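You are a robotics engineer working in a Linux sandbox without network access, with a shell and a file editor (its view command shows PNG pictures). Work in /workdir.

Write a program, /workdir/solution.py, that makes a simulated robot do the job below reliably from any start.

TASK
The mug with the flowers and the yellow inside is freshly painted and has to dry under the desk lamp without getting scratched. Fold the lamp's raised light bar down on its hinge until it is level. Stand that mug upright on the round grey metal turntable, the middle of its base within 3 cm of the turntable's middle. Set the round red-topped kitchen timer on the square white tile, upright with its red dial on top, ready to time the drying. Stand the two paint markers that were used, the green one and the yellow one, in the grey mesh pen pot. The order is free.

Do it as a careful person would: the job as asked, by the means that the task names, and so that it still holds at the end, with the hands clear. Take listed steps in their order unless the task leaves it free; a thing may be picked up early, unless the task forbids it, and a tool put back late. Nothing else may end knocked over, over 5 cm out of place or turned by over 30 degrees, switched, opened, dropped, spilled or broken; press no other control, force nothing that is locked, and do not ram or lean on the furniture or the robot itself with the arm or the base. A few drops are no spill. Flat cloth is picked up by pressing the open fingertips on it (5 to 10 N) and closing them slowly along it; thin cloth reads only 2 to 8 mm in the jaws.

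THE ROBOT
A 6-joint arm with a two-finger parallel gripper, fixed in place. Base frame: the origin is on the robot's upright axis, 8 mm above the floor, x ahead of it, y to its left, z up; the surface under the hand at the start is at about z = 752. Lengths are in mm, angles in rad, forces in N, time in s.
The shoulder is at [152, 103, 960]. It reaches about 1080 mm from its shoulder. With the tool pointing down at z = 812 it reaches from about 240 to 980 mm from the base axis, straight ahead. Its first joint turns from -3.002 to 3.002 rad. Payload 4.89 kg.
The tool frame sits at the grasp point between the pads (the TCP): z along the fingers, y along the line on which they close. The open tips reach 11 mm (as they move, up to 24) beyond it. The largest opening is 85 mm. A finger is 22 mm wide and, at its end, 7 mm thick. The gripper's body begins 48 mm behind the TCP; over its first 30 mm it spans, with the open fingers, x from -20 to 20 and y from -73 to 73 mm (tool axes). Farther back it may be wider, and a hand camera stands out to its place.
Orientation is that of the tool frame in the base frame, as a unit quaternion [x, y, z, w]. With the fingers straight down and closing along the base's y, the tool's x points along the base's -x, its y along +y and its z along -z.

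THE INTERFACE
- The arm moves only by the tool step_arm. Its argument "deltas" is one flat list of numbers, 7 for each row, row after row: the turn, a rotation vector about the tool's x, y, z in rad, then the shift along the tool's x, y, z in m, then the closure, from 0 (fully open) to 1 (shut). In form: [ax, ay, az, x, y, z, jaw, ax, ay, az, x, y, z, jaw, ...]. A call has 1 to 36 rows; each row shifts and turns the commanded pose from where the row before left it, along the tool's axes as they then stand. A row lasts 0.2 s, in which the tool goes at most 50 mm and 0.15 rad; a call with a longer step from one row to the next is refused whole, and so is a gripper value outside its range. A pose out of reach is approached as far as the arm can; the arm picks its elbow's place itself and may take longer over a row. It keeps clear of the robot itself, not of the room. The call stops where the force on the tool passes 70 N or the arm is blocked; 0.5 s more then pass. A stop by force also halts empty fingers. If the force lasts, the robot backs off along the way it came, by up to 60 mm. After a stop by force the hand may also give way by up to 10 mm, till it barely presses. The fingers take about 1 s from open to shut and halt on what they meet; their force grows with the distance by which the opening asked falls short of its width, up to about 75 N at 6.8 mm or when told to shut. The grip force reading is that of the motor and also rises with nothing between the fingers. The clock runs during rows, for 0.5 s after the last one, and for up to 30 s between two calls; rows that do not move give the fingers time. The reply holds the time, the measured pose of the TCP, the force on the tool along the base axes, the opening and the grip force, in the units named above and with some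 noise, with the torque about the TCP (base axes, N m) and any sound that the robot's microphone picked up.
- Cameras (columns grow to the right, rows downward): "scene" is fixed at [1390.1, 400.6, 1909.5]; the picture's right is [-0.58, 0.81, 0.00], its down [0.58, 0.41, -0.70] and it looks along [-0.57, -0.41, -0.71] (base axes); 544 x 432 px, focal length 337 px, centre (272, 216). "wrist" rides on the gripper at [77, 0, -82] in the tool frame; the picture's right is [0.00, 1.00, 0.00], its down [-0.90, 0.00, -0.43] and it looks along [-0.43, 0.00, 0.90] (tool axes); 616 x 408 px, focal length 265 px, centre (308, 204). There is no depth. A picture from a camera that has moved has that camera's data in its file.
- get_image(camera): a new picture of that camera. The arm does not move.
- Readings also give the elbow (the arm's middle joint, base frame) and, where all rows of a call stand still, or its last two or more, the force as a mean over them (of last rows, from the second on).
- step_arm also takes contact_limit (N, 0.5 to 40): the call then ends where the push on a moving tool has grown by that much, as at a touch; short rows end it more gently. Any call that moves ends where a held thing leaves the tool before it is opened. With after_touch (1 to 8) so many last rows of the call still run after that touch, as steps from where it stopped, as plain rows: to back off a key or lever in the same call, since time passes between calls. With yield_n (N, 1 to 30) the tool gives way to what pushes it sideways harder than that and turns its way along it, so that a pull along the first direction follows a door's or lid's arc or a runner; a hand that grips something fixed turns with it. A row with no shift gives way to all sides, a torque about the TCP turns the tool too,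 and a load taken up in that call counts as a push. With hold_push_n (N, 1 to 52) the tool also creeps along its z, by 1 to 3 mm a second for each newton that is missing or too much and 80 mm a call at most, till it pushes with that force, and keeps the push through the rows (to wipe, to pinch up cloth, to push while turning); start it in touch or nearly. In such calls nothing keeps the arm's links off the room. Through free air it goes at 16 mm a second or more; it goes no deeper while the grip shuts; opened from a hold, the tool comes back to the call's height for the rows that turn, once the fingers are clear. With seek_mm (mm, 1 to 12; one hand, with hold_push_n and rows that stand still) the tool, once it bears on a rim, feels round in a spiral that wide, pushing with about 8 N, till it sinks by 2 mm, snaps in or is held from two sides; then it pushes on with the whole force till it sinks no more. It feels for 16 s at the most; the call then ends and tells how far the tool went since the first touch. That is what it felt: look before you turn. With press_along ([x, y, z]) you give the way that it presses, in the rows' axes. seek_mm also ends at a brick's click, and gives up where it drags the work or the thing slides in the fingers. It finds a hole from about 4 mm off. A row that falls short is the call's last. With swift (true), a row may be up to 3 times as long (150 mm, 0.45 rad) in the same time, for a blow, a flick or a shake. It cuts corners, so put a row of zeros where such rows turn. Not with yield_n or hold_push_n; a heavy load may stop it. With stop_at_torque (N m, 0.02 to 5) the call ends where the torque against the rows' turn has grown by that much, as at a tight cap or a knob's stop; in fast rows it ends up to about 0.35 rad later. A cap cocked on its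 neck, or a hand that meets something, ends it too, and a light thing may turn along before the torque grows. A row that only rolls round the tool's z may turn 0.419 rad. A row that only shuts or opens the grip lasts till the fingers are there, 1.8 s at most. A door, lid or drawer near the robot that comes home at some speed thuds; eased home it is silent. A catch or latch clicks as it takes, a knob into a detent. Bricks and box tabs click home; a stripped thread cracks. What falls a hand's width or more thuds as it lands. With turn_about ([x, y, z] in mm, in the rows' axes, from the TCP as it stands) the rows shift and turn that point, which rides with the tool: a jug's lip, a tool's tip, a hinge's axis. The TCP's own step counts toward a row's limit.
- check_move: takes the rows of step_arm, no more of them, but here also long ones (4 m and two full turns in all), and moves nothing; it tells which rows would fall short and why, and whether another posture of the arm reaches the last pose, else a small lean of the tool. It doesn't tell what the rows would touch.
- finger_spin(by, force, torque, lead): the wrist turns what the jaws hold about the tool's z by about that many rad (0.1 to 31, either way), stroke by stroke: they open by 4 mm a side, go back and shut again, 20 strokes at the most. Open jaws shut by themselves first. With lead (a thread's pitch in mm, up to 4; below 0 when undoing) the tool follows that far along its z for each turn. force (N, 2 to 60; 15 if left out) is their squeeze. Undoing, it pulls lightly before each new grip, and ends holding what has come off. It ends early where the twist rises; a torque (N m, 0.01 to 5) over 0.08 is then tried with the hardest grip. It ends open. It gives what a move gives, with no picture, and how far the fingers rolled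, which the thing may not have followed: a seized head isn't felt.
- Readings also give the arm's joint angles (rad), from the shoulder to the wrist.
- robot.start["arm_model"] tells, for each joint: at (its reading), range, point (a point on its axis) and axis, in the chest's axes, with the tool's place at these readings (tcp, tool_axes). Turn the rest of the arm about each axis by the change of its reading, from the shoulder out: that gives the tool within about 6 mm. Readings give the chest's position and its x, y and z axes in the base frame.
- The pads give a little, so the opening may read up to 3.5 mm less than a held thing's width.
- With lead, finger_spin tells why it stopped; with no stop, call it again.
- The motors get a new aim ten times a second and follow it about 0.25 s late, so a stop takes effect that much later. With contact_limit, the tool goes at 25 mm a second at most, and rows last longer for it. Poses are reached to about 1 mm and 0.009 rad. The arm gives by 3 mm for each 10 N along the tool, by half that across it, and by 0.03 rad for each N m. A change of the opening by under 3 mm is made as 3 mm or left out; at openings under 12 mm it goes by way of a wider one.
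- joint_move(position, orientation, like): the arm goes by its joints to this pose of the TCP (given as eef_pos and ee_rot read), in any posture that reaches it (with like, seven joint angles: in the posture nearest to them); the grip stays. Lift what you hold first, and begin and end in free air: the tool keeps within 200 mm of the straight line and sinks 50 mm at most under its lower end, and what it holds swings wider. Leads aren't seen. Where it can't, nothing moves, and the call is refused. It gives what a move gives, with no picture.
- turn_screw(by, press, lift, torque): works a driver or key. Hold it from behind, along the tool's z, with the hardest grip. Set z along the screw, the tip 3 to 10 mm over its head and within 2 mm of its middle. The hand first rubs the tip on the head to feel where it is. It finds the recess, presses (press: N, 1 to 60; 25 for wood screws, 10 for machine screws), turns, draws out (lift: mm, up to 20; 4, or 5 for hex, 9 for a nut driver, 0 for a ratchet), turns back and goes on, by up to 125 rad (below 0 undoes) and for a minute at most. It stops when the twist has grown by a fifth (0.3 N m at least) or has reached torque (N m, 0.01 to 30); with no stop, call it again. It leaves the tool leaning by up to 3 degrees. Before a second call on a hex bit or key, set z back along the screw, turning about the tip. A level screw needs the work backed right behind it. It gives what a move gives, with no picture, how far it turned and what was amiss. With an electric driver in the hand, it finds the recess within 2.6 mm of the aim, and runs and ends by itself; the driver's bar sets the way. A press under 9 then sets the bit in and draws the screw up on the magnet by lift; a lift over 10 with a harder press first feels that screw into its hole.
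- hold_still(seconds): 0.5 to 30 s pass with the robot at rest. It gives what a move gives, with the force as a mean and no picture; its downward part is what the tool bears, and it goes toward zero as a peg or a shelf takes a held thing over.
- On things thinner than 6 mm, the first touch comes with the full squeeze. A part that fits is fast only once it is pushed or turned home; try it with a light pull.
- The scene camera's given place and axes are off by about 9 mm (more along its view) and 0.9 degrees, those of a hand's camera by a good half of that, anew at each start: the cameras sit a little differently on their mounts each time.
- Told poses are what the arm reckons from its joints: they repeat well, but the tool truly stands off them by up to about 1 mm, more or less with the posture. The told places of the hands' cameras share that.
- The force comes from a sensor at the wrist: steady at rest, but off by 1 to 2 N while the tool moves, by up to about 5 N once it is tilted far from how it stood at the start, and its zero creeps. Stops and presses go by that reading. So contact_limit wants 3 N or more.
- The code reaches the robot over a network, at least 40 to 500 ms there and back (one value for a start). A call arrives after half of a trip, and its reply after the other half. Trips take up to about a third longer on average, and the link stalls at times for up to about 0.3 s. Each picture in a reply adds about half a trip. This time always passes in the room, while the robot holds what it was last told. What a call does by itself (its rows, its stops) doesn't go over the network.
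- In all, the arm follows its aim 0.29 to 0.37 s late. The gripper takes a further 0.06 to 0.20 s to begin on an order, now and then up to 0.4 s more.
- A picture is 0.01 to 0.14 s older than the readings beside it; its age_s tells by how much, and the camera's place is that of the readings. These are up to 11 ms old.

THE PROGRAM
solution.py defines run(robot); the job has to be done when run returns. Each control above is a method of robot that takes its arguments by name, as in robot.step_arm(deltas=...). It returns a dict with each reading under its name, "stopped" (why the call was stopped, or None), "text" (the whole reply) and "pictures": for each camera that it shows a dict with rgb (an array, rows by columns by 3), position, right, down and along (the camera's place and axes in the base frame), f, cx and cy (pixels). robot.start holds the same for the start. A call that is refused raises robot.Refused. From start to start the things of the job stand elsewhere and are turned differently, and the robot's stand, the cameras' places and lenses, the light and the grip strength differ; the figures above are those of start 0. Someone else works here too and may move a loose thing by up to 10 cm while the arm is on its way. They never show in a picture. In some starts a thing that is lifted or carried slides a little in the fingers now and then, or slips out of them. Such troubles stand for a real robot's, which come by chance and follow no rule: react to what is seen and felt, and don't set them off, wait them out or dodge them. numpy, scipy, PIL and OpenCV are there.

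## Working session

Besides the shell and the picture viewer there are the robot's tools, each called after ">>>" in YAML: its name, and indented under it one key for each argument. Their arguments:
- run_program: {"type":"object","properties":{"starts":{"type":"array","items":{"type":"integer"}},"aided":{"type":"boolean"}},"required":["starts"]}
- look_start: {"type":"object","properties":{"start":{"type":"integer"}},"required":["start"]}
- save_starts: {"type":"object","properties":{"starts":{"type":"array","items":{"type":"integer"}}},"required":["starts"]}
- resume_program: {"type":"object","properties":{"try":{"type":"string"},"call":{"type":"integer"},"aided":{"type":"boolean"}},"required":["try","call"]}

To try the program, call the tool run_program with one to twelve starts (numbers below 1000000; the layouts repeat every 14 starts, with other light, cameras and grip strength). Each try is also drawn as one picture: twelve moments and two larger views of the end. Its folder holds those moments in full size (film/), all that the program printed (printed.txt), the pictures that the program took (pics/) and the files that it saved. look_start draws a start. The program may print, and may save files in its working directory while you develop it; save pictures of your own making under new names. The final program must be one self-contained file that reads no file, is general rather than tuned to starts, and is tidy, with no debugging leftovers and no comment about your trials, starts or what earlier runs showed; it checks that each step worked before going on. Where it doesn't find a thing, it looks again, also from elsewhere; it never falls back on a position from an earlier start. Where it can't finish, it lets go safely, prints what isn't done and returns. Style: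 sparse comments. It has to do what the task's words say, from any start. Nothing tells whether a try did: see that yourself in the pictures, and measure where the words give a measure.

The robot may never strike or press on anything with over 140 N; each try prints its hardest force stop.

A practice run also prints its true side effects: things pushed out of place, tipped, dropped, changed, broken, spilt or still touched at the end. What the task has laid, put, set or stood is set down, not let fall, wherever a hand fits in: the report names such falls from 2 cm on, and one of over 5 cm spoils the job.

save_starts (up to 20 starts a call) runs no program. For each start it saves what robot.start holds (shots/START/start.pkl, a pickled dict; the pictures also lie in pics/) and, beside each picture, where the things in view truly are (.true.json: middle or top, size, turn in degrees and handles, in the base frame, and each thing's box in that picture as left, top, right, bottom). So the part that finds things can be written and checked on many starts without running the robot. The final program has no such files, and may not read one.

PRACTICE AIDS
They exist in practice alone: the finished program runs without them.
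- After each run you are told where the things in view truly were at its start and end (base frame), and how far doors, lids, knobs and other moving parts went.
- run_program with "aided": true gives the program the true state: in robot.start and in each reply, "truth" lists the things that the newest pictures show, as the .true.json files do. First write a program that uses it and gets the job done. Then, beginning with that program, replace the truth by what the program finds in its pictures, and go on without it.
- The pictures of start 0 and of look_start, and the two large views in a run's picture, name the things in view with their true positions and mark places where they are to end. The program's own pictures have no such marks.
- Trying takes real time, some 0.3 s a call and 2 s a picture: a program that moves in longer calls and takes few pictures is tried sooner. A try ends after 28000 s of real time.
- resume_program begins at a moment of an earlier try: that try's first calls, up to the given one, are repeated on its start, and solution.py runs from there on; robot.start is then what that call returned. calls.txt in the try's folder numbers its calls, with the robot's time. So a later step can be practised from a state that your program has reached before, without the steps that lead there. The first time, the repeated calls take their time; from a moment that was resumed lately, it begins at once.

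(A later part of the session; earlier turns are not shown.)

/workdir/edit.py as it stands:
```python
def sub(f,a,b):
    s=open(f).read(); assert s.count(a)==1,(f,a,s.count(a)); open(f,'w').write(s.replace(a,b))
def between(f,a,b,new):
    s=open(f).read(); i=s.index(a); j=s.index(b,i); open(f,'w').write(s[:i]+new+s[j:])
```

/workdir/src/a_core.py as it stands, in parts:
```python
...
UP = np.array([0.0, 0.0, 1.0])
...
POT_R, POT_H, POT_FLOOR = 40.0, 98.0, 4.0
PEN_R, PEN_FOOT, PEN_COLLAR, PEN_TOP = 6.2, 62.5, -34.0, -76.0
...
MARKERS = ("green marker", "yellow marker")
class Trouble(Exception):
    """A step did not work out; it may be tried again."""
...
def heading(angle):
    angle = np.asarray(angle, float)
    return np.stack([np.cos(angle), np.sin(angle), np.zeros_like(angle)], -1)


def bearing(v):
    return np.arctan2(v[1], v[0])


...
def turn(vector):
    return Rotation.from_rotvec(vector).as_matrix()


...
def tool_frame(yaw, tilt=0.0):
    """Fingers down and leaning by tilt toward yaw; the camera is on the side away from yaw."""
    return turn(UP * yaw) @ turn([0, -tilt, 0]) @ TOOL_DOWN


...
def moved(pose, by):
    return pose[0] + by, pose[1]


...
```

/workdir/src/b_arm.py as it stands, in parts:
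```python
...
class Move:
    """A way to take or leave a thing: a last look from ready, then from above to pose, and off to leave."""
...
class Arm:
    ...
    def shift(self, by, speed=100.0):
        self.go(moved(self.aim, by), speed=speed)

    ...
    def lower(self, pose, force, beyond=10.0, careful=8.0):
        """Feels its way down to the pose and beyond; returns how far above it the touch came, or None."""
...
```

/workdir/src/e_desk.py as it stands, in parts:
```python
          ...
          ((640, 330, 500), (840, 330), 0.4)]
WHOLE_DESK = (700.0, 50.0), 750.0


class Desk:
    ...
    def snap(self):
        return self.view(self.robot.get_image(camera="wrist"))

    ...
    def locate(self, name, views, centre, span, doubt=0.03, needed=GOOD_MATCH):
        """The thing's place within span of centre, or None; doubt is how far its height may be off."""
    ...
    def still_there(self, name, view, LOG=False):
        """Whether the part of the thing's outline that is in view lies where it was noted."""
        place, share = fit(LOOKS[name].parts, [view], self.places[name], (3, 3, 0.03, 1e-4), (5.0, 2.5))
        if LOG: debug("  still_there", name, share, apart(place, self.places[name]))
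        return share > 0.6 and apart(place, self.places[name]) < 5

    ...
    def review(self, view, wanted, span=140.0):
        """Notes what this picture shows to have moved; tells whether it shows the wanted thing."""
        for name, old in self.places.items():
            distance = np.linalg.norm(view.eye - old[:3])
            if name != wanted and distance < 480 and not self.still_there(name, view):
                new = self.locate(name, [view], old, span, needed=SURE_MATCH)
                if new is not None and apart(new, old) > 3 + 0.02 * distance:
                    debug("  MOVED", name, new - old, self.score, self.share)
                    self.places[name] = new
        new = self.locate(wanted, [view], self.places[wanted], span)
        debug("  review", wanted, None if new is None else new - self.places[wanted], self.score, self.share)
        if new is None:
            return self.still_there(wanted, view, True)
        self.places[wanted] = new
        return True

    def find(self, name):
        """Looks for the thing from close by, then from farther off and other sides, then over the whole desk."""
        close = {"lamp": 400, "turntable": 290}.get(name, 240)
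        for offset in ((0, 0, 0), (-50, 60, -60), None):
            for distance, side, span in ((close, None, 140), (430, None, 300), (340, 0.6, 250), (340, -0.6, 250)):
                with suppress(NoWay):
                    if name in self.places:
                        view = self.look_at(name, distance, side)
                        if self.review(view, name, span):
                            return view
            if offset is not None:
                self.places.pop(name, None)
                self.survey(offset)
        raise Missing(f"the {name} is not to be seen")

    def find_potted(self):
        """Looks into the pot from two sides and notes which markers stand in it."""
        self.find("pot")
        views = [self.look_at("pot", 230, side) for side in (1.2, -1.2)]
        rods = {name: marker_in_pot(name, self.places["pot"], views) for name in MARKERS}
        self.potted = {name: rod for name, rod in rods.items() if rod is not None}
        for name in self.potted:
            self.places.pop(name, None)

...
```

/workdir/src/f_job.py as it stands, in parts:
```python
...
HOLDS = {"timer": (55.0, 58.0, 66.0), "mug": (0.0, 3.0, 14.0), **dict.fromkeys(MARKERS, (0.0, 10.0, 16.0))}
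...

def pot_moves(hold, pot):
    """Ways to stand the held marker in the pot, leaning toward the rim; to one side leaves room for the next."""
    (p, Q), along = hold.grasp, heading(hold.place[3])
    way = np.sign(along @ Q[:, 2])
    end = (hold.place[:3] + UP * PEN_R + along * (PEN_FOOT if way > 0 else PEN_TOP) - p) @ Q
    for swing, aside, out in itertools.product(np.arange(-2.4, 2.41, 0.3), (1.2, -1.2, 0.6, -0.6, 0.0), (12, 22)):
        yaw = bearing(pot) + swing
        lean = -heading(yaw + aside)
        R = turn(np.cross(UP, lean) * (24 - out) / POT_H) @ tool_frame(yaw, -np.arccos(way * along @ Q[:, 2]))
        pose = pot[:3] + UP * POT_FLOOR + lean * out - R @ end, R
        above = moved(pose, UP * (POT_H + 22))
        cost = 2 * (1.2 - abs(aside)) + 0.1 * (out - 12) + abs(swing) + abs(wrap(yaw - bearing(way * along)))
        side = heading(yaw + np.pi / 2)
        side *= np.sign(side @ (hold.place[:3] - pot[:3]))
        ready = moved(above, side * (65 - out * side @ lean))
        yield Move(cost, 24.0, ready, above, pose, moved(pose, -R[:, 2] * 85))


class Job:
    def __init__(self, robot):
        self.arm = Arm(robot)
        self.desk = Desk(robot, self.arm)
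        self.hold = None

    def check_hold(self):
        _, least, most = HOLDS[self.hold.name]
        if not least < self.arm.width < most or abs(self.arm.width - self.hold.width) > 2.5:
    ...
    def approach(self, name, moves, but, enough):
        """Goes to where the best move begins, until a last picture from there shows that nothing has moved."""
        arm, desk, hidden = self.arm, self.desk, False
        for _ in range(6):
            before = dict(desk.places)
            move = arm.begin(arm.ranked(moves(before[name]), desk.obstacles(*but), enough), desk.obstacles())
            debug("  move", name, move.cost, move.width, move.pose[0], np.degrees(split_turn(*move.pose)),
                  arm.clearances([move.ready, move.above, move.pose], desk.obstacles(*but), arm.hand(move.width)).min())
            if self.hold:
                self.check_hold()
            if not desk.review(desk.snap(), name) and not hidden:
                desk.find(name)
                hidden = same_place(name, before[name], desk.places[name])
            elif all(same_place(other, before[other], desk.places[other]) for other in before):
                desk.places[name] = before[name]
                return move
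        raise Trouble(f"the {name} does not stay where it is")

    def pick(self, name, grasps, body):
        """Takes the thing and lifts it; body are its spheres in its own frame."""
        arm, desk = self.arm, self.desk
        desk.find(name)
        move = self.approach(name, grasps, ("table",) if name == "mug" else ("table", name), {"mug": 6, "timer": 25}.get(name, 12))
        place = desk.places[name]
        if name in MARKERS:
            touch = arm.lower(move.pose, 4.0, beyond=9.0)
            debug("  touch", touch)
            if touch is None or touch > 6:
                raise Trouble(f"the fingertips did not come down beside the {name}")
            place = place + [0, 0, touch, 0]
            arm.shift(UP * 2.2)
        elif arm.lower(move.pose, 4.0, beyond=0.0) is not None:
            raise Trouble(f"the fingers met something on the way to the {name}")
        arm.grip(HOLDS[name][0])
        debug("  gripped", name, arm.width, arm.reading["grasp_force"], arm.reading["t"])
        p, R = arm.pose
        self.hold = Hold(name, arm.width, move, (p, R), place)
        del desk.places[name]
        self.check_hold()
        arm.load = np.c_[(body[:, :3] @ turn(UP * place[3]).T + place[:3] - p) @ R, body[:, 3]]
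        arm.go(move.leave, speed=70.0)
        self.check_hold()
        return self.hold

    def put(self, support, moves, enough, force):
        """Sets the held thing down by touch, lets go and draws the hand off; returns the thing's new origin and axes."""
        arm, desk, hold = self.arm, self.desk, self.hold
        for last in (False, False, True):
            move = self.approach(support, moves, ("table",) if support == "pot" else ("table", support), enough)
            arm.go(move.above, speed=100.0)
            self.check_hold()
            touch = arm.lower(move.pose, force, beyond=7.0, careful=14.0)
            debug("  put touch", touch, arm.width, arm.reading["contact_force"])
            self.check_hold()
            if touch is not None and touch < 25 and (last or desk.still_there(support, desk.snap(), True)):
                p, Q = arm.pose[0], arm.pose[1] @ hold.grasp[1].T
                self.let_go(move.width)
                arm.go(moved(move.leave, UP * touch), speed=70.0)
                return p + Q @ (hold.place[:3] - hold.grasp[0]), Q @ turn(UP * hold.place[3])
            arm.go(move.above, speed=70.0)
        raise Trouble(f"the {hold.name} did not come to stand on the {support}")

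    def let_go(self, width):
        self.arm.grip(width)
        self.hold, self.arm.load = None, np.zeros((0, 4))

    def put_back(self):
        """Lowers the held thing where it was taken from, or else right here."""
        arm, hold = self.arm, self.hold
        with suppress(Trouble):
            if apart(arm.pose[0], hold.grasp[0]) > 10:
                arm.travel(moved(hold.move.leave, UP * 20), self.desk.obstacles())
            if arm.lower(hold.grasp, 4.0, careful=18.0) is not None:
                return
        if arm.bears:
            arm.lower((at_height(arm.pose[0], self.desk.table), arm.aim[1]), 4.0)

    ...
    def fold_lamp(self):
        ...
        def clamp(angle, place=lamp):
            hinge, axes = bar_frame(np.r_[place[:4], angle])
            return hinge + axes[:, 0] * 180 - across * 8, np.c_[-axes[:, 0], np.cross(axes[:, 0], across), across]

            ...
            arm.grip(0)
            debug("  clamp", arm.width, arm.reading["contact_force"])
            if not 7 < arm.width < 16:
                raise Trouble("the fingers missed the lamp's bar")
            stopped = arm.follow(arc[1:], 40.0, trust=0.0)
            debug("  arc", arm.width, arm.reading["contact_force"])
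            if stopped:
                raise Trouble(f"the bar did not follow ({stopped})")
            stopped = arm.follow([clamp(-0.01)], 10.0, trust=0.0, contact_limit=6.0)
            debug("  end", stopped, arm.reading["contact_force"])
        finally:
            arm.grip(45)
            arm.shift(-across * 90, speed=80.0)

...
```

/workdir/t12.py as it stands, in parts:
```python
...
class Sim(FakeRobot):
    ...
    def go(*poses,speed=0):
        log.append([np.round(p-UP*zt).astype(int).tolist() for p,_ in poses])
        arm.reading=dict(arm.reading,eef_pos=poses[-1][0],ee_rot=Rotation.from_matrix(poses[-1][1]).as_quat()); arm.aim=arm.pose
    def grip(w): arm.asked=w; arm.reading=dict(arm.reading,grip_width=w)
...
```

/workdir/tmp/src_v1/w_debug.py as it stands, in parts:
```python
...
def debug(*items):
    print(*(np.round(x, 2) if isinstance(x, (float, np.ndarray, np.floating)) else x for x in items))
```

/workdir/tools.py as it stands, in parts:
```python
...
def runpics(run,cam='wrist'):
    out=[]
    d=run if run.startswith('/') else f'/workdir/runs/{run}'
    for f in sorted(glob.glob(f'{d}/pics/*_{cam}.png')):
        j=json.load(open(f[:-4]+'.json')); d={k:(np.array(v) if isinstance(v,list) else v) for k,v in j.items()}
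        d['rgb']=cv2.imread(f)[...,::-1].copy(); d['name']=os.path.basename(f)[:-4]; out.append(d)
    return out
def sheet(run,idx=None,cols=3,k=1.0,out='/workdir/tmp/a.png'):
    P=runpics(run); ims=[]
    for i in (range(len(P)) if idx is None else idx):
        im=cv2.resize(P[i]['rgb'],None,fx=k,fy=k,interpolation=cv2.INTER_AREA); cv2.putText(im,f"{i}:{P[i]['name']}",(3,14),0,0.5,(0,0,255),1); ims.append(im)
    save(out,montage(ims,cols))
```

>>> run_program:
  starts: [1,2,3,5]

```text
start 1: the program ran to its end; ended at 502 s after 266 calls; force stops 0; side effects: none; picture: runs/021_start1/film.png
truly, at the start (base frame, mm): light bar of the lamp middle [755.0, -363.0, 1298.0], turned to 60.0 degrees (shut 0.0, open 60.0); daisy mug middle [882.0, 418.0, 818.0], turned -139.0 degrees; middle of the banding wheel top [895.0, 140.0, 832.0], turned -139.0 degrees; kitchen timer middle [477.0, -36.0, 787.0], turned 16.0 degrees; test tile middle [749.0, -28.0, 773.0], turned -131.0 degrees; new green paint marker middle [529.0, 101.0, 776.0], turned -139.0 degrees; pen pot middle [677.0, 64.0, 819.0], turned -58.0 degrees; yellow paint marker middle [619.0, 180.0, 776.0], turned -139.0 degrees
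truly, at the end (base frame, mm): light bar of the lamp middle [817.0, -307.0, 1157.0], turned to 0.5 degrees (shut 0.0, open 60.0); daisy mug middle [907.0, 161.0, 880.0], turned -115.0 degrees; kitchen timer middle [750.0, -28.0, 793.0], turned 16.0 degrees; test tile middle [750.0, -28.0, 773.0], turned -131.0 degrees; new green paint marker middle [669.0, 87.0, 836.0], turned -142.0 degrees; pen pot middle [677.0, 64.0, 819.0], turned -58.0 degrees; yellow paint marker middle [656.0, 54.0, 836.0], turned -137.0 degrees
truly, parts that move: light bar of the lamp turns from 0 (shut) to 60 (open) degrees: 60 at the start, 0.5 to 60 on the way, 0.5 at the end; dial turns from 0 (shut) to 355 (open) degrees: 0 at the start, 0 to 0.1 on the way, 0.1 at the end; lamp switch turns from -10 (shut) to 10 (open) degrees: 10 at the start, 10 to 10 on the way, 10 at the end; wheel head turns from 0 (shut) to 360 (open) degrees: -0 at the start, -0.1 to 0.2 on the way, -0.1 at the end
.35  76.6  897.43] [-31.01  -4.47  48.63] 7.23
  review pot None 0.25 0.85
  still_there pot 0.0 0.0
  put touch 0.27 12.7 [-0.8, 0.8, 2.5]
  still_there pot 0.0 0.0
  move pot 2.14 24.0 [680.35  76.6  897.43] [-31.01  -4.47  48.63] 7.23
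  review pot None 0.3 0.85
  still_there pot 0.0 0.0
  review pot [-0.31  0.31 -0.    0.  ] 1.11 0.85
  move pot 2.14 24.0 [683.73  74.58 897.43] [-48.17  -4.47  48.63] 7.23
  review pot None 0.29 0.85
  still_there pot 0.0 0.0
  put touch 0.47 12.7 [-0.5, 0.7, 1.8]
  review pot [ 0.5  -0.94  0.    0.  ] 0.99 0.73
green marker in pot 0.74 [0. 0. 4.] [-0.12  0.28  0.95]
yellow marker in pot 0.06 [-8. 28.  4.] [-0.16 -0.21  0.96]
  review pot [0.02 0.02 0.   0.  ] 1.02 0.65
  review yellow marker [0.08 0.03 0.   0.  ] 1.12 1.0
  move yellow marker 0.0 34.0 [578.78 224.47 794.46] [-48.49  -0.   -35.52] 31.18
  review yellow marker [-0.25  1.13 -0.   -0.  ] 1.05 1.0
  touch 0.14
  gripped yellow marker 12.7 60.9 326.1
  move pot 1.94 24.0 [667.21  37.77 896.1 ] [-45.7    1.27  54.19] 6.82
  review pot None 0.16 1.0
  still_there pot 0.0 0.0
  review pot [ 0.52 -0.47  0.   -0.  ] 1.04 0.52
  move pot 1.94 24.0 [667.71  37.31 896.1 ] [-45.75   1.27  54.19] 6.82
  review pot None 0.16 0.52
  still_there pot 0.0 0.0
  put touch -0.5 12.7 [-0.1, 0.9, 2.4]
  still_there pot 0.81 1.19
  review pot [-0.7   0.89 -0.   -0.  ] 1.0 0.88
green marker in pot 0.56 [ 0. 16.  4.] [-0.04  0.    1.  ]
yellow marker in pot 0.73 [-24.  16.   4.] [ 0.04 -0.36  0.93]
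  review lamp [-0.64 -0.32 -0.14 -0.01] 0.89 0.92
lamp [ 692.63 -417.12  769.5 ] [41.39 59.9 ]
  bar 0.88 [-0.16  0.42 -4.06]
  clamp 10.9 [-3.6, 0.0, 0.2]
  arc 11.2 [0.4, -0.4, 6.4]
  end None [-0.2, 0.3, 6.0]
  review lamp [ 0.14 -0.63 -0.28  0.01] 0.86 0.9
lamp [ 693.34 -417.12  769.52] [41.39  0.31]
  review timer [0.23 0.02 0.   0.  ] 1.0 1.0
  review tile None 0.57 1.0
  still_there tile 1.0 0.46
stands_on timer 0.54
  review mug [ 0.06 -0.07 -0.    0.  ] 0.97 0.94
  review turntable None 0.39 0.94
  still_there turntable 0.98 0.27
stands_on mug 3.78
  review pot [ 2.59 -1.17  0.    0.  ] 1.01 0.79
green marker in pot 0.56 [-8.  4.  4.] [0.04 0.17 0.98]
yellow marker in pot 0.73 [-24.  20.   4.] [ 0.04 -0.36  0.93]
  review pot [-2.12  0.21 -0.   -0.  ] 0.99 0.69
green marker in pot 0.59 [-4.  4.  4.] [0.   0.17 0.99]
yellow marker in pot 0.73 [-20.  20.   4.] [ 0.   -0.39  0.92]
  review lamp [-0.72 -0.89 -0.3   0.01] 0.91 0.92
lamp [ 693.19 -417.37  769.34] [41.3   0.22]
Done.

start 2: the program ran to its end; ended at 486 s after 260 calls; force stops 0; side effects: none; picture: runs/021_start2/film.png
truly, at the start (base frame, mm): light bar of the lamp middle [788.0, -408.0, 1292.0], turned to 60.0 degrees (shut 0.0, open 60.0); daisy mug middle [980.0, 393.0, 812.0], turned -139.0 degrees; middle of the banding wheel top [930.0, 94.0, 826.0], turned -139.0 degrees; kitchen timer middle [560.0, -308.0, 781.0], turned 59.0 degrees; test tile middle [759.0, -81.0, 767.0], turned -108.0 degrees; new green paint marker middle [565.0, 57.0, 770.0], turned -139.0 degrees; pen pot middle [477.0, 34.0, 813.0], turned -137.0 degrees; yellow paint marker middle [655.0, 136.0, 770.0], turned -139.0 degrees
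truly, at the end (base frame, mm): light bar of the lamp middle [851.0, -353.0, 1149.0], turned to 0.0 degrees (shut 0.0, open 60.0); daisy mug middle [954.0, 101.0, 874.0], turned -161.0 degrees; middle of the banding wheel top [930.0, 94.0, 826.0], turned -138.0 degrees; kitchen timer middle [760.0, -79.0, 787.0], turned 79.0 degrees; test tile middle [759.0, -81.0, 767.0], turned -108.0 degrees; new green paint marker middle [483.0, 57.0, 830.0], turned -136.0 degrees; pen pot middle [477.0, 34.0, 813.0], turned -137.0 degrees
truly, parts that move: light bar of the lamp turns from 0 (shut) to 60 (open) degrees: 60 at the start, 0 to 60 on the way, 0 at the end; dial turns from 0 (shut) to 355 (open) degrees: 0 at the start, 0 to 0 on the way, 0 at the end; wheel head turns from 0 (shut) to 360 (open) degrees: -0 at the start, -0 to 0.4 on the way, 0.4 at the end; lamp switch turns from -10 (shut) to 10 (open) degrees: 10 at the start, 10 to 10 on the way, 10 at the end
.   -0.  ] 1.11 0.81
  review yellow marker [ 0.47  0.07 -0.   -0.  ] 1.03 1.0
  move yellow marker 1.12 34.0 [618.3  178.7  788.47] [-48.75   0.   -27.5 ] 13.23
  review yellow marker [-0.39 -1.18  0.   -0.  ] 1.06 0.97
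  touch 0.03
  gripped yellow marker 12.8 82.4 252.8
  move pot 2.13 24.0 [476.85  20.88 887.19] [ 6.65  4.68 56.7 ] 5.39
  review pot None 0.26 0.97
  still_there pot 0.0 0.0
  review pot [ 0.51 -0.02  0.    0.  ] 1.11 0.69
  move pot 2.13 24.0 [477.35  20.86 887.19] [ 6.65  4.68 56.7 ] 5.39
  review pot None 0.26 0.69
  still_there pot 0.0 0.0
  put touch 0.01 12.8 [1.7, -2.0, 2.5]
  still_there pot 0.0 0.0
  move pot 2.13 24.0 [477.35  20.86 887.19] [ 6.65  4.68 56.7 ] 5.39
  review pot None 0.28 0.69
  still_there pot 0.0 0.0
  review pot [-0.35 -0.11 -0.   -0.  ] 1.12 0.71
  move pot 2.13 24.0 [477.    20.75 887.19] [ 6.64  4.68 56.7 ] 5.39
  review pot None 0.26 0.71
  still_there pot 0.0 0.0
  put touch 0.11 12.8 [1.9, -1.6, 2.0]
  still_there pot 0.0 0.0
  move pot 2.13 24.0 [477.    20.75 887.19] [ 6.64  4.68 56.7 ] 5.39
  review pot None 0.27 0.71
  still_there pot 0.0 0.0
  review pot [-0.1   0.04 -0.   -0.  ] 1.13 0.73
  move pot 2.13 24.0 [476.9   20.78 887.19] [ 6.64  4.68 56.7 ] 5.39
  review pot None 0.28 0.73
  still_there pot 0.0 0.0
  put touch 0.11 12.8 [1.8, -2.4, 1.3]
  review pot [ 1.83 -0.06 -0.    0.  ] 1.02 0.67
green marker in pot 0.79 [ 8. -4.  4.] [-0.08  0.36  0.93]
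yellow marker in pot 0.76 [-12.   8.   4.] [-0.08 -0.32  0.94]
  review lamp [-0.22  1.14  0.69  0.  ] 0.89 0.92
lamp [ 726.21 -463.16  762.67] [40.85 59.73]
  bar 0.86 [ -0.29  -0.01 -12.96]
  clamp 11.2 [-1.3, -3.8, 2.4]
  arc 11.2 [0.4, -2.0, 5.9]
  end None [0.6, -2.0, 5.8]
  review lamp [0.31 1.65 0.17 0.01] 0.94 0.92
lamp [ 726.68 -462.79  762.56] [41.42  0.02]
  review timer [0.13 0.01 0.   0.  ] 1.02 1.0
  review tile None 0.54 1.0
  still_there tile 1.0 0.33
stands_on timer 1.81
  review mug [ 0.01 -0.04  0.    0.  ] 0.96 1.0
  review turntable None 0.38 1.0
  still_there turntable 0.94 0.24
stands_on mug 4.13
  review pot [-0.11  0.14 -0.   -0.  ] 0.98 0.6
green marker in pot 0.79 [ 8. -4.  4.] [-0.08  0.36  0.93]
yellow marker in pot 0.77 [-12.   8.   4.] [-0.08 -0.32  0.94]
  review pot [0.12 0.21 0.   0.  ] 1.01 0.6
green marker in pot 0.79 [ 8. -4.  4.] [-0.08  0.36  0.93]
yellow marker in pot 0.76 [-12.   8.   4.] [-0.08 -0.32  0.94]
  review lamp [-0.34  1.04  0.27 -0.  ] 0.85 0.92
lamp [ 727.   -463.19  762.07] [41.57  0.11]
Done.

start 3: the program ran to its end; ended at 527 s after 252 calls; force stops 0; side effects: none; picture: runs/021_start3/film.png
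truly, at the start (base frame, mm): light bar of the lamp middle [807.0, -273.0, 1288.0], turned to 60.0 degrees (shut 0.0, open 60.0); daisy mug middle [686.0, 436.0, 807.0], turned -130.0 degrees; middle of the banding wheel top [870.0, 246.0, 821.0], turned -130.0 degrees; kitchen timer middle [490.0, 55.0, 776.0], turned 13.0 degrees; test tile middle [717.0, 91.0, 762.0], turned -137.0 degrees; new green paint marker middle [515.0, 152.0, 765.0], turned -130.0 degrees; pen pot middle [404.0, -29.0, 808.0], turned -140.0 degrees; yellow paint marker middle [592.0, 244.0, 765.0], turned -130.0 degrees
truly, at the end (base frame, mm): light bar of the lamp middle [861.0, -208.0, 1145.0], turned to 0.3 degrees (shut 0.0, open 60.0); daisy mug middle [881.0, 269.0, 869.0], turned -108.0 degrees; kitchen timer middle [718.0, 91.0, 782.0], turned 22.0 degrees; test tile middle [717.0, 91.0, 762.0], turned -137.0 degrees; new green paint marker middle [384.0, -16.0, 825.0], turned -94.0 degrees; pen pot middle [404.0, -29.0, 808.0], turned -140.0 degrees; yellow paint marker middle [413.0, -7.0, 825.0], turned -129.0 degrees
truly, parts that move: light bar of the lamp turns from 0 (shut) to 60 (open) degrees: 60 at the start, 0.3 to 60 on the way, 0.3 at the end; dial turns from 0 (shut) to 355 (open) degrees: 0 at the start, 0 to 0 on the way, 0 at the end; lamp switch turns from -10 (shut) to 10 (open) degrees: 10 at the start, 10 to 10 on the way, 10 at the end; wheel head turns from 0 (shut) to 360 (open) degrees: -0 at the start, -0 to 0.7 on the way, 0.3 at the end
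64 886.82] [-5.97 -4.48 48.75] 7.15
  review pot None 0.37 0.81
  still_there pot 0.0 0.0
  put touch 0.38 12.7 [-0.9, 0.7, 0.4]
  still_there pot 0.0 0.0
  move pot 1.83 24.0 [404.99 -12.64 886.82] [-5.97 -4.48 48.75] 7.15
  review pot None 0.34 0.81
  still_there pot 0.0 0.0
  review pot [-2.1  -1.45  0.   -0.  ] 1.17 0.65
  move pot 1.82 24.0 [402.94 -14.09 886.82] [-6.2  -4.48 48.75] 7.15
  review pot None 0.36 0.65
  still_there pot 0.0 0.0
  put touch 0.08 12.7 [-1.7, 0.8, 1.7]
  review pot [ 2.16  0.85 -0.    0.  ] 1.05 0.83
green marker in pot 0.82 [-16.  -8.   4.] [-0.04  0.29  0.96]
yellow marker in pot 0.02 [ -4. -24.   4.] [-0.21  0.08  0.97]
  review pot [-2.69 -0.72  0.    0.  ] 1.03 0.69
  review yellow marker [ 0.45  0.77  0.   -0.  ] 1.11 1.0
  move yellow marker 0.0 34.0 [546.09 282.91 784.21] [-39.97   0.   -35.52] 31.18
  review yellow marker [-0.15  0.15 -0.    0.  ] 1.06 0.97
  touch 0.09
  gripped yellow marker 12.7 87.3 334.2
  move pot 0.62 24.0 [427.78 -16.28 886.65] [-41.9   -7.53  51.77] 5.33
  review pot None 0.34 0.97
  still_there pot 0.0 0.0
  review pot [ 2.63  1.33 -0.   -0.  ] 1.06 0.83
  move pot 0.63 24.0 [430.36 -14.86 886.65] [-41.69  -7.53  51.77] 5.82
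  review pot None 0.32 0.83
  still_there pot 0.0 0.0
  put touch -0.15 12.7 [-1.7, 0.5, 2.3]
  still_there pot 0.69 0.28
  review pot [-0.21  0.49  0.    0.  ] 0.93 0.85
green marker in pot 0.84 [-12.  -8.   4.] [-0.08  0.28  0.96]
yellow marker in pot 0.85 [8. 4. 4.] [-0.04  0.25  0.97]
  review lamp [-0.29  0.1  -0.02 -0.  ] 0.87 0.9
lamp [ 754.8  -335.84  759.08] [50.04 59.91]
  bar 0.95 [-0.19  0.47  1.78]
  clamp 11.2 [-2.5, 3.0, 1.3]
  arc 11.2 [1.5, 2.5, 6.7]
  end None [1.5, 2.3, 5.0]
  review lamp [ 0.2   0.81 -0.12  0.01] 0.81 0.92
lamp [ 755.37 -334.93  758.97] [50.22  0.15]
  review timer [ 0.13 -0.25 -0.   -0.  ] 1.0 1.0
  review tile None 0.43 1.0
  still_there tile 1.0 0.14
stands_on timer 1.25
  review mug [-0.44  0.34  0.    0.  ] 0.98 0.98
  review turntable None 0.37 0.98
  still_there turntable 0.96 0.38
stands_on mug 5.24
  review pot [-0.03 -1.78  0.    0.  ] 0.95 0.69
green marker in pot 0.83 [-12.  -4.   4.] [-0.08  0.25  0.97]
yellow marker in pot 0.86 [8. 4. 4.] [-0.04  0.29  0.96]
  review pot [-1.48 -0.73 -0.   -0.  ] 0.94 0.75
green marker in pot 0.85 [-8.  0.  4.] [-0.12  0.25  0.96]
yellow marker in pot 0.83 [8. 8. 4.] [-0.04  0.21  0.98]
  review lamp [-0.64 -0.21 -0.01  0.  ] 0.87 0.9
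lamp [ 755.26 -335.03  759.05] [50.26  0.24]
Done.

start 5: the program ran to its end; ended at 490 s after 257 calls; force stops 0; side effects: none; picture: runs/021_start5/film.png
truly, at the start (base frame, mm): light bar of the lamp middle [756.0, -291.0, 1281.0], turned to 60.0 degrees (shut 0.0, open 60.0); daisy mug middle [874.0, 504.0, 801.0], turned -133.0 degrees; middle of the banding wheel top [844.0, 224.0, 815.0], turned -133.0 degrees; kitchen timer middle [582.0, -281.0, 770.0], turned -47.0 degrees; test tile middle [698.0, 144.0, 756.0], turned 153.0 degrees; new green paint marker middle [484.0, 148.0, 759.0], turned -133.0 degrees; pen pot middle [341.0, 101.0, 802.0], turned -147.0 degrees; yellow paint marker middle [566.0, 236.0, 759.0], turned -133.0 degrees
truly, at the end (base frame, mm): light bar of the lamp middle [812.0, -229.0, 1140.0], turned to 0.7 degrees (shut 0.0, open 60.0); daisy mug middle [855.0, 247.0, 863.0], turned -115.0 degrees; kitchen timer middle [698.0, 144.0, 776.0], turned -44.0 degrees; test tile middle [698.0, 144.0, 756.0], turned 153.0 degrees; new green paint marker middle [329.0, 118.0, 819.0], turned -74.0 degrees; pen pot middle [341.0, 101.0, 802.0], turned -147.0 degrees; yellow paint marker middle [324.0, 90.0, 819.0], turned -125.0 degrees
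truly, parts that move: light bar of the lamp turns from 0 (shut) to 60 (open) degrees: 60 at the start, 0.7 to 60 on the way, 0.7 at the end; dial turns from 0 (shut) to 355 (open) degrees: 0 at the start, 0 to 0.4 on the way, 0.4 at the end; lamp switch turns from -10 (shut) to 10 (open) degrees: 10 at the start, 10 to 10 on the way, 10 at the end; wheel head turns from 0 (shut) to 360 (open) degrees: -0 at the start, -0.9 to -0 on the way, -0.9 at the end
 0.83
green marker in pot 0.74 [-12.  20.   4.] [-0.08  0.    1.  ]
yellow marker in pot 0.0 [-8. 28.  4.] [-0.2  -0.32  0.93]
  review pot [-0.2  -0.19 -0.    0.  ] 1.06 0.83
  review yellow marker [ 0.78 -0.43 -0.   -0.  ] 1.06 1.0
  move yellow marker 0.0 34.0 [521.89 277.3  777.7 ] [-42.9   -0.   -35.52] 31.18
  review yellow marker [-0.6   0.15 -0.    0.  ] 1.03 0.97
  touch 0.4
  gripped yellow marker 12.8 65.5 257.9
  move pot 2.03 24.0 [339.37  74.57 879.81] [-34.67   1.27  54.4 ] 7.16
  review pot None 0.42 0.97
  still_there pot 0.0 0.0
  review pot [ 0.2   0.69 -0.   -0.  ] 1.08 0.92
  move pot 2.04 24.0 [339.61  75.25 879.81] [-34.58   1.27  54.4 ] 7.16
  review pot None 0.42 0.92
  still_there pot 0.0 0.0
  put touch -0.31 12.8 [2.0, 1.0, 1.9]
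  still_there pot 0.53 0.97
  move pot 2.04 24.0 [339.61  75.25 879.81] [-34.58   1.27  54.4 ] 7.16
  review pot None 0.42 0.92
  still_there pot 0.0 0.0
  review pot [-0.04 -0.22 -0.    0.  ] 1.06 0.88
  move pot 2.03 24.0 [339.56  75.04 879.81] [-34.61   1.27  54.4 ] 7.16
  review pot None 0.44 0.88
  still_there pot 0.0 0.0
  put touch -0.01 12.8 [0.7, 1.3, 2.0]
  still_there pot 0.79 1.77
  review pot [-0.37 -0.71  0.   -0.  ] 1.01 0.83
green marker in pot 0.67 [-8.  0.  4.] [-0.04  0.25  0.97]
yellow marker in pot 0.7 [-28.  16.   4.] [ 0.12 -0.36  0.93]
  review lamp [-0.68  0.19 -0.1   0.  ] 0.81 0.94
lamp [ 698.61 -351.07  752.48] [47.14 59.8 ]
  bar 0.86 [ -0.22  -0.1  -11.71]
  clamp 10.8 [1.0, -1.6, -2.2]
  arc 11.2 [3.3, 0.4, 4.0]
  end None [2.5, 0.5, 3.9]
  review lamp [ 0.78  0.4  -0.03  0.  ] 0.96 0.9
lamp [ 699.03 -350.76  752.45] [47.29  0.54]
  review timer [ 0.07 -0.26  0.   -0.  ] 0.99 1.0
  review tile None 0.5 1.0
  still_there tile 0.98 0.26
stands_on timer 0.46
  review mug [ 0.02  0.08 -0.    0.  ] 0.98 1.0
  review turntable None 0.33 1.0
  still_there turntable 1.0 0.21
stands_on mug 3.93
  review pot [ 0.44  0.84 -0.    0.  ] 1.03 0.88
green marker in pot 0.68 [-12.  20.   4.] [0. 0. 1.]
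yellow marker in pot 0.69 [-28.  16.   4.] [ 0.12 -0.36  0.93]
  review pot [-0.15 -0.08  0.   -0.  ] 1.01 0.92
green marker in pot 0.67 [-12.  16.   4.] [0.   0.08 1.  ]
yellow marker in pot 0.69 [-28.  12.   4.] [ 0.12 -0.32  0.94]
  review lamp [  32.25 -188.54    0.      0.  ] 0.84 0.54
Trouble: the lamp's bar is not to be seen.
  review lamp None 0.5 0.54
  still_there lamp 0.25 2.05
  review lamp [-31.65 189.13   0.    -0.01] 1.04 0.97
lamp [ 699.11 -350.25  752.42] [47.23  0.55]
Done.
```

```bash
cd /workdir && cat > keep.sh <<'E'
cd /workdir; for d in runs/$1_start*; do s=${d##*start}; mkdir -p data/r$1_$s; cp -r $d/pics $d/printed.txt $d/calls.txt data/r$1_$s/; done
E
bash keep.sh 021; for s in 1 2 3 5; do echo == $s; grep "Trouble\|MOVED\|still_there t\|put touch\|gripped" runs/021_start$s/printed.txt; done; python3 -c "
from tools import *
n=len(runpics('021_start5')); print(n)
sheet('021_start5',list(range(14,36))+list(range(n-13,n)),6,0.5)"
```

```text
== 1
  gripped timer 55.1 0.2 88.3
Trouble: the timer is not firmly in the fingers.
  gripped timer 61.9 58.7 113.1
  put touch -0.1 61.9 [0.4, -0.2, -1.6]
  still_there tile 1.0 0.51
  still_there tile 1.0 0.28
  gripped mug 7.3 60.6 162.0
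  put touch -0.1 7.3 [0.9, -0.2, -2.0]
  still_there turntable 1.0 0.39
  still_there turntable 0.98 0.34
  gripped green marker 12.7 60.2 209.5
  put touch 0.57 12.7 [-0.5, 0.7, 2.3]
  put touch 0.27 12.7 [-0.8, 0.8, 2.5]
  put touch 0.47 12.7 [-0.5, 0.7, 1.8]
  gripped yellow marker 12.7 60.9 326.1
  put touch -0.5 12.7 [-0.1, 0.9, 2.4]
  still_there tile 1.0 0.46
  still_there turntable 0.98 0.27
== 2
  gripped timer 55.2 0.1 84.5
Trouble: the timer is not firmly in the fingers.
  gripped timer 61.6 79.3 107.3
  put touch -0.1 61.6 [0.4, 0.8, 0.5]
  still_there tile 0.84 0.7
  still_there tile 1.0 0.42
  gripped mug 6.5 82.6 150.6
  put touch -0.1 6.5 [-0.3, 0.1, -1.6]
  still_there turntable 1.0 2.12
  still_there turntable 1.0 0.4
  gripped green marker 12.8 82.9 194.7
  put touch 0.27 12.8 [1.7, 0.8, 1.7]
  gripped yellow marker 12.8 82.4 252.8
  put touch 0.01 12.8 [1.7, -2.0, 2.5]
  put touch 0.11 12.8 [1.9, -1.6, 2.0]
  put touch 0.11 12.8 [1.8, -2.4, 1.3]
  still_there tile 1.0 0.33
  still_there turntable 0.94 0.24
== 3
  gripped timer 62.0 83.7 98.4
  put touch 0.0 62.0 [-0.2, 0.5, -1.7]
  still_there tile 1.0 0.34
  still_there tile 1.0 0.13
  gripped mug 7.2 87.6 149.9
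  put touch 0.1 7.2 [-0.3, 0.3, -1.8]
  still_there turntable 1.0 0.76
  still_there turntable 0.96 0.26
  gripped green marker 12.7 88.2 202.7
  put touch 0.08 12.7 [-1.4, 0.6, 1.2]
  put touch 0.38 12.7 [-0.9, 0.7, 0.4]
  put touch 0.08 12.7 [-1.7, 0.8, 1.7]
  gripped yellow marker 12.7 87.3 334.2
  put touch -0.15 12.7 [-1.7, 0.5, 2.3]
  still_there tile 1.0 0.14
  still_there turntable 0.96 0.38
== 5
  gripped timer 62.0 63.3 87.8
  put touch 0.1 62.0 [1.0, 0.2, 0.2]
  still_there tile 1.0 0.2
  still_there tile 1.0 0.43
  gripped mug 8.0 65.8 137.2
  put touch 0.1 8.0 [-0.1, -1.6, -2.5]
  still_there turntable 1.0 1.05
  still_there turntable 0.92 0.2
  gripped green marker 12.8 65.8 185.8
  put touch 0.68 12.8 [1.6, 1.6, 1.2]
  gripped yellow marker 12.8 65.5 257.9
  put touch -0.31 12.8 [2.0, 1.0, 1.9]
  put touch -0.01 12.8 [0.7, 1.3, 2.0]
  still_there tile 0.98 0.26
  still_there turntable 1.0 0.21
Trouble: the lamp's bar is not to be seen.
71
```

View /workdir/tmp/a.png

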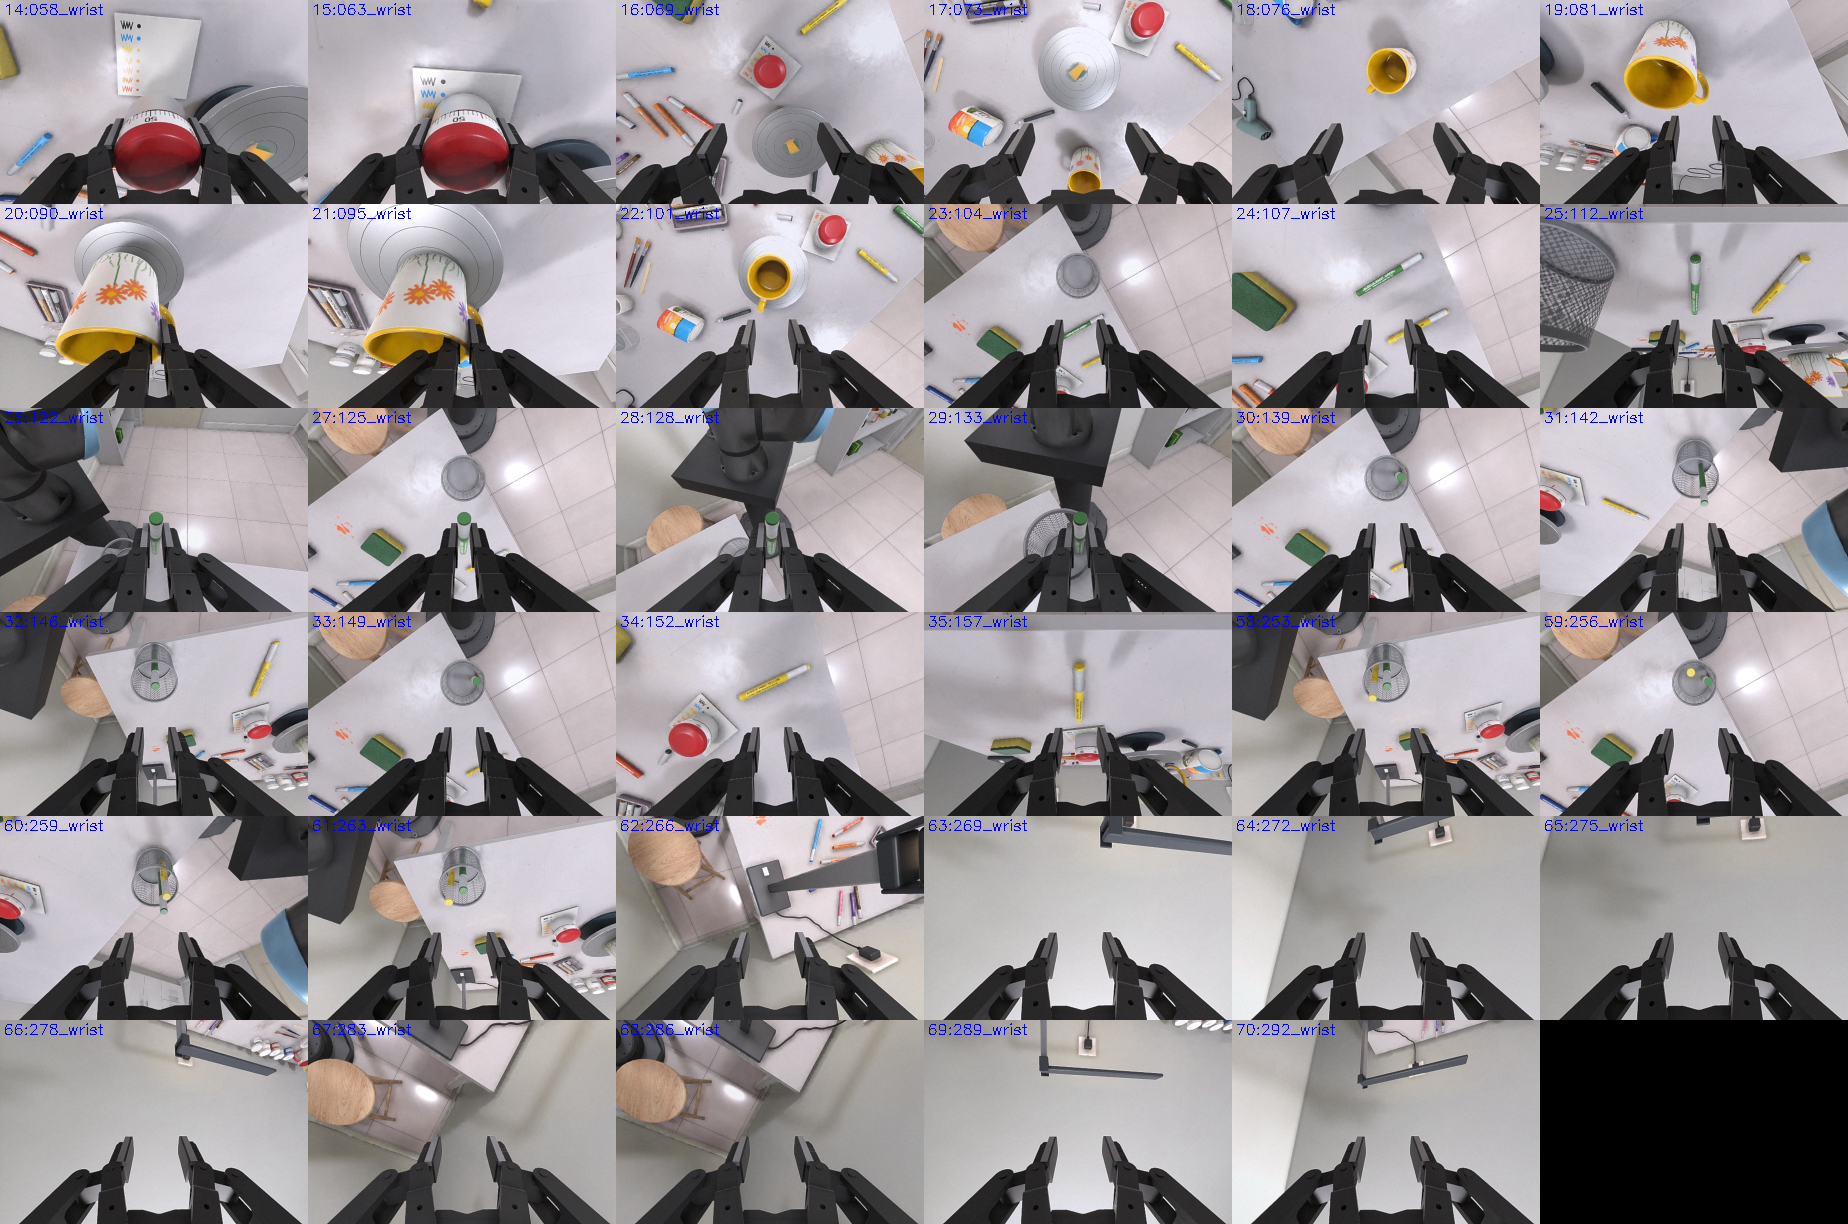

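```bash
cd /workdir && grep -A3 "Trouble: the timer" runs/021_start[12]/printed.txt; python3 - <<'E'
from edit import *
f='src/f_job.py'
between(f,"def pot_moves(","class Job:",'''def pot_moves(hold, pot):
    """Ways to stand the held marker in the pot, leaning toward the rim; to one side leaves room for the next."""
    (p, Q), along = hold.grasp, heading(hold.place[3])
    way = np.sign(along @ Q[:, 2])
    end = (hold.place[:3] + UP * PEN_R + along * (PEN_FOOT if way > 0 else PEN_TOP) - p) @ Q
    inward = bearing(OVER_THE_DESK - pot[:2])
    for swing, aside, out in itertools.product(np.arange(-2.4, 2.41, 0.3), (1.2, -1.2, 0.6, -0.6, 0.0), (12, 22)):
        yaw = inward + swing
        lean = -heading(yaw + aside)
        R = turn(np.cross(UP, lean) * (24 - out) / POT_H) @ tool_frame(yaw, -np.arccos(way * along @ Q[:, 2]))
        pose = pot[:3] + UP * POT_FLOOR + lean * out - R @ end, R
        above = moved(pose, UP * (POT_H + 22))
        cost = 2 * (1.2 - abs(aside)) + 0.1 * (out - 12) + 2 * abs(swing)
        yield Move(cost, 24.0, moved(above, heading(yaw) * 115), above, pose, moved(pose, -R[:, 2] * 85))


''')
between(f,'''        desk.find(name)
        move = self.approach(name, grasps''',"        arm.grip(HOLDS[name][0])",'''        but = ("table",) if name == "mug" else ("table", name)
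        for last in (False, True):
            desk.find(name)
            move = self.approach(name, grasps, but, {"mug": 6, "timer": 25}.get(name, 12))
            touch = arm.lower(move.pose, 4.0, beyond=9.0 if name in MARKERS else 0.0)
            debug("  touch", touch)
            if (touch is None or touch > 6) if name in MARKERS else touch is not None:
                raise Trouble(f"the fingers did not come down beside the {name}")
            if name in MARKERS:
                arm.shift(UP * 2.2)
            if last or desk.still_there(name, desk.snap(), True):
                break
            arm.go(move.ready, speed=70.0)
        place = desk.places[name] + [0, 0, touch or 0, 0]
''')
sub(f,'''beyond=7.0, careful=14.0)''','''beyond=6.0, careful=14.0)''')
sub(f,'''            if touch is not None and touch < 25 and (last or desk.still_there(support, desk.snap(), True)):
''','''            if touch is not None and touch < 25 and (last or self.rests_on(support, touch)):
''')
sub(f,'''        arm, desk, hold = self.arm, self.desk, self.hold
        for last in (False, False, True):''','''        arm, hold = self.arm, self.hold
        for last in (False, False, True):''')
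sub(f,'''    def let_go(''','''    def rests_on(self, support, touch):
        """Whether the touch was on the support; the hand hides the pot, whose floor is known by its height."""
        return touch > -0.6 * POT_FLOOR if support == "pot" else self.desk.still_there(support, self.desk.snap(), True)

    def let_go(''')
sub(f,"clamp(-0.01)","clamp(-0.015)")
f='src/e_desk.py'
sub(f,"WHOLE_DESK = (700.0, 50.0), 750.0\n","WHOLE_DESK = (700.0, 50.0), 750.0\nOVER_THE_DESK = np.array([1000.0, 50.0])\n")
between(f,"        new = self.locate(wanted, [view], self.places[wanted], span)","    def find(",'''        unmoved = self.still_there(wanted, view, True)
        new = self.locate(wanted, [view], self.places[wanted], 40.0 if unmoved else span)
        debug("  review", wanted, None if new is None else new - self.places[wanted], self.score, self.share)
        if new is not None:
            self.places[wanted] = new
        return unmoved or new is not None

''')
sub(f,'''close = {"lamp": 400, "turntable": 290}.get(name, 240)''','''close = {"lamp": (380, 0.0), "turntable": (290, None)}.get(name, (240, None))''')
sub(f,"((close, None, 140),","((*close, 140),")
sub(f,"for side in (1.2, -1.2)]","for side in (1.2, -0.6)]")
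E
bash build.sh; OMP_NUM_THREADS=1 timeout 570 python3 t12.py | grep  "FAIL\|yellow"
```

```text
runs/021_start1/printed.txt:Trouble: the timer is not firmly in the fingers.
runs/021_start1/printed.txt-  review tile [0.04 0.31 0.   0.  ] 1.05 1.0
runs/021_start1/printed.txt-  review timer [-75.63  27.7   -0.     0.  ] 1.04 1.0
runs/021_start1/printed.txt-  move timer 0.0 85.0 [400.26  -8.81 799.46] [-1.26  0.    0.  ] 49.48
--
runs/021_start2/printed.txt:Trouble: the timer is not firmly in the fingers.
runs/021_start2/printed.txt-  review tile [-0.27  0.29 -0.   -0.  ] 1.03 1.0
runs/021_start2/printed.txt-  review timer [ 66.75 -10.99  -0.    -0.  ] 0.99 1.0
runs/021_start2/printed.txt-  move timer 0.0 85.0 [ 627.94 -318.7   793.08] [-26.91   0.     0.  ] 44.84
0 yellow pick cost 0.0 w34.0 turn [-45.   0. -36.] room 31.2 | put cost 1.0 turn [20. -1. 54.] room 7.0 way [[584, 209, 55], [578, 33, 55], [578, 33, 155], [573, -84, 247]] 0.3s
1 yellow pick cost 0.0 w34.0 turn [-49.  -0. -36.] room 31.2 | put cost 3.4 turn [67.  1. 54.] room 7.0 way [[579, 226, 55], [596, 220, 55], [596, 220, 155], [748, 169, 247]] 0.6s
2 yellow pick cost 0.0 w34.0 turn [-49.  -0. -36.] room 31.2 | put cost 1.0 turn [ 1. -1. 54.] room 7.0 way [[615, 182, 55], [606, 97, 55], [606, 97, 155], [601, 61, 247]] 0.3s
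3 yellow pick cost 0.0 w34.0 turn [-40.   0. -36.] room 31.2 | put cost 1.0 turn [ 8.  1. 54.] room 7.0 way [[546, 283, 55], [538, 124, 55], [538, 124, 155], [531, -35, 247]] 0.3s
4 yellow pick cost 0.0 w34.0 turn [-45.   0. -36.] room 31.2 | put cost 1.0 turn [ 3. -1. 54.] room 7.0 way [[540, 251, 55], [547, 210, 55], [547, 210, 155], [575, 49, 247]] 0.3s
5 yellow pick cost 0.0 w34.0 turn [-43.  -0. -36.] room 31.2 | put cost 1.0 turn [-4.  1. 54.] room 7.0 way [[522, 277, 55], [504, 215, 55], [504, 215, 155], [464, 69, 247]] 0.3s
6 yellow pick cost 0.0 w34.0 turn [-40.   0. -36.] room 31.2 | put cost 1.0 turn [-0.  1. 54.] room 7.0 way [[569, 279, 55], [553, 205, 55], [553, 205, 155], [515, 32, 247]] 0.3s
7 yellow pick cost 0.0 w34.0 turn [-43.  -0. -36.] room 31.2 | put cost 1.0 turn [12.  1. 54.] room 7.0 way [[538, 214, 55], [535, 186, 55], [535, 186, 155], [514, -68, 247]] 0.3s
8 yellow pick cost 0.0 w34.0 turn [-52.   0. -36.] room 31.2 | put cost 1.0 turn [15.  1. 54.] room 7.0 way [[619, 172, 55], [552, 10, 55], [552, 10, 155], [507, -98, 247]] 0.3s
9 yellow pick cost 0.0 w34.0 turn [-44.  -0. -36.] room 31.2 | put cost 1.0 turn [ 5.  1. 54.] room 7.0 way [[542, 248, 55], [537, 145, 55], [537, 145, 155], [530, -10, 247]] 0.3s
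10 yellow pick cost 0.0 w34.0 turn [-44.  -0. -36.] room 31.2 | put cost 1.0 turn [ 4.  1. 54.] room 7.0 way [[551, 272, 55], [536, 162, 55], [536, 162, 155], [513, -2, 247]] 0.3s
11 yellow pick cost 0.0 w34.0 turn [-41.  -0. -36.] room 31.2 | put cost 1.0 turn [ 2.  1. 54.] room 7.0 way [[547, 287, 55], [585, 127, 55], [585, 127, 155], [611, 20, 247]] 0.3s
12 yellow pick cost 0.0 w34.0 turn [-47.   0. -36.] room 31.2 | put cost 1.0 turn [11. -1. 54.] room 7.0 way [[575, 233, 55], [602, 141, 55], [602, 141, 155], [643, 3, 247]] 0.3s
13 yellow pick cost 0.0 w34.0 turn [-50.   0. -36.] room 31.2 | put cost 1.0 turn [26.  1. 54.] room 7.0 way [[588, 149, 55], [584, 84, 55], [584, 84, 155], [567, -178, 247]] 0.3s
```

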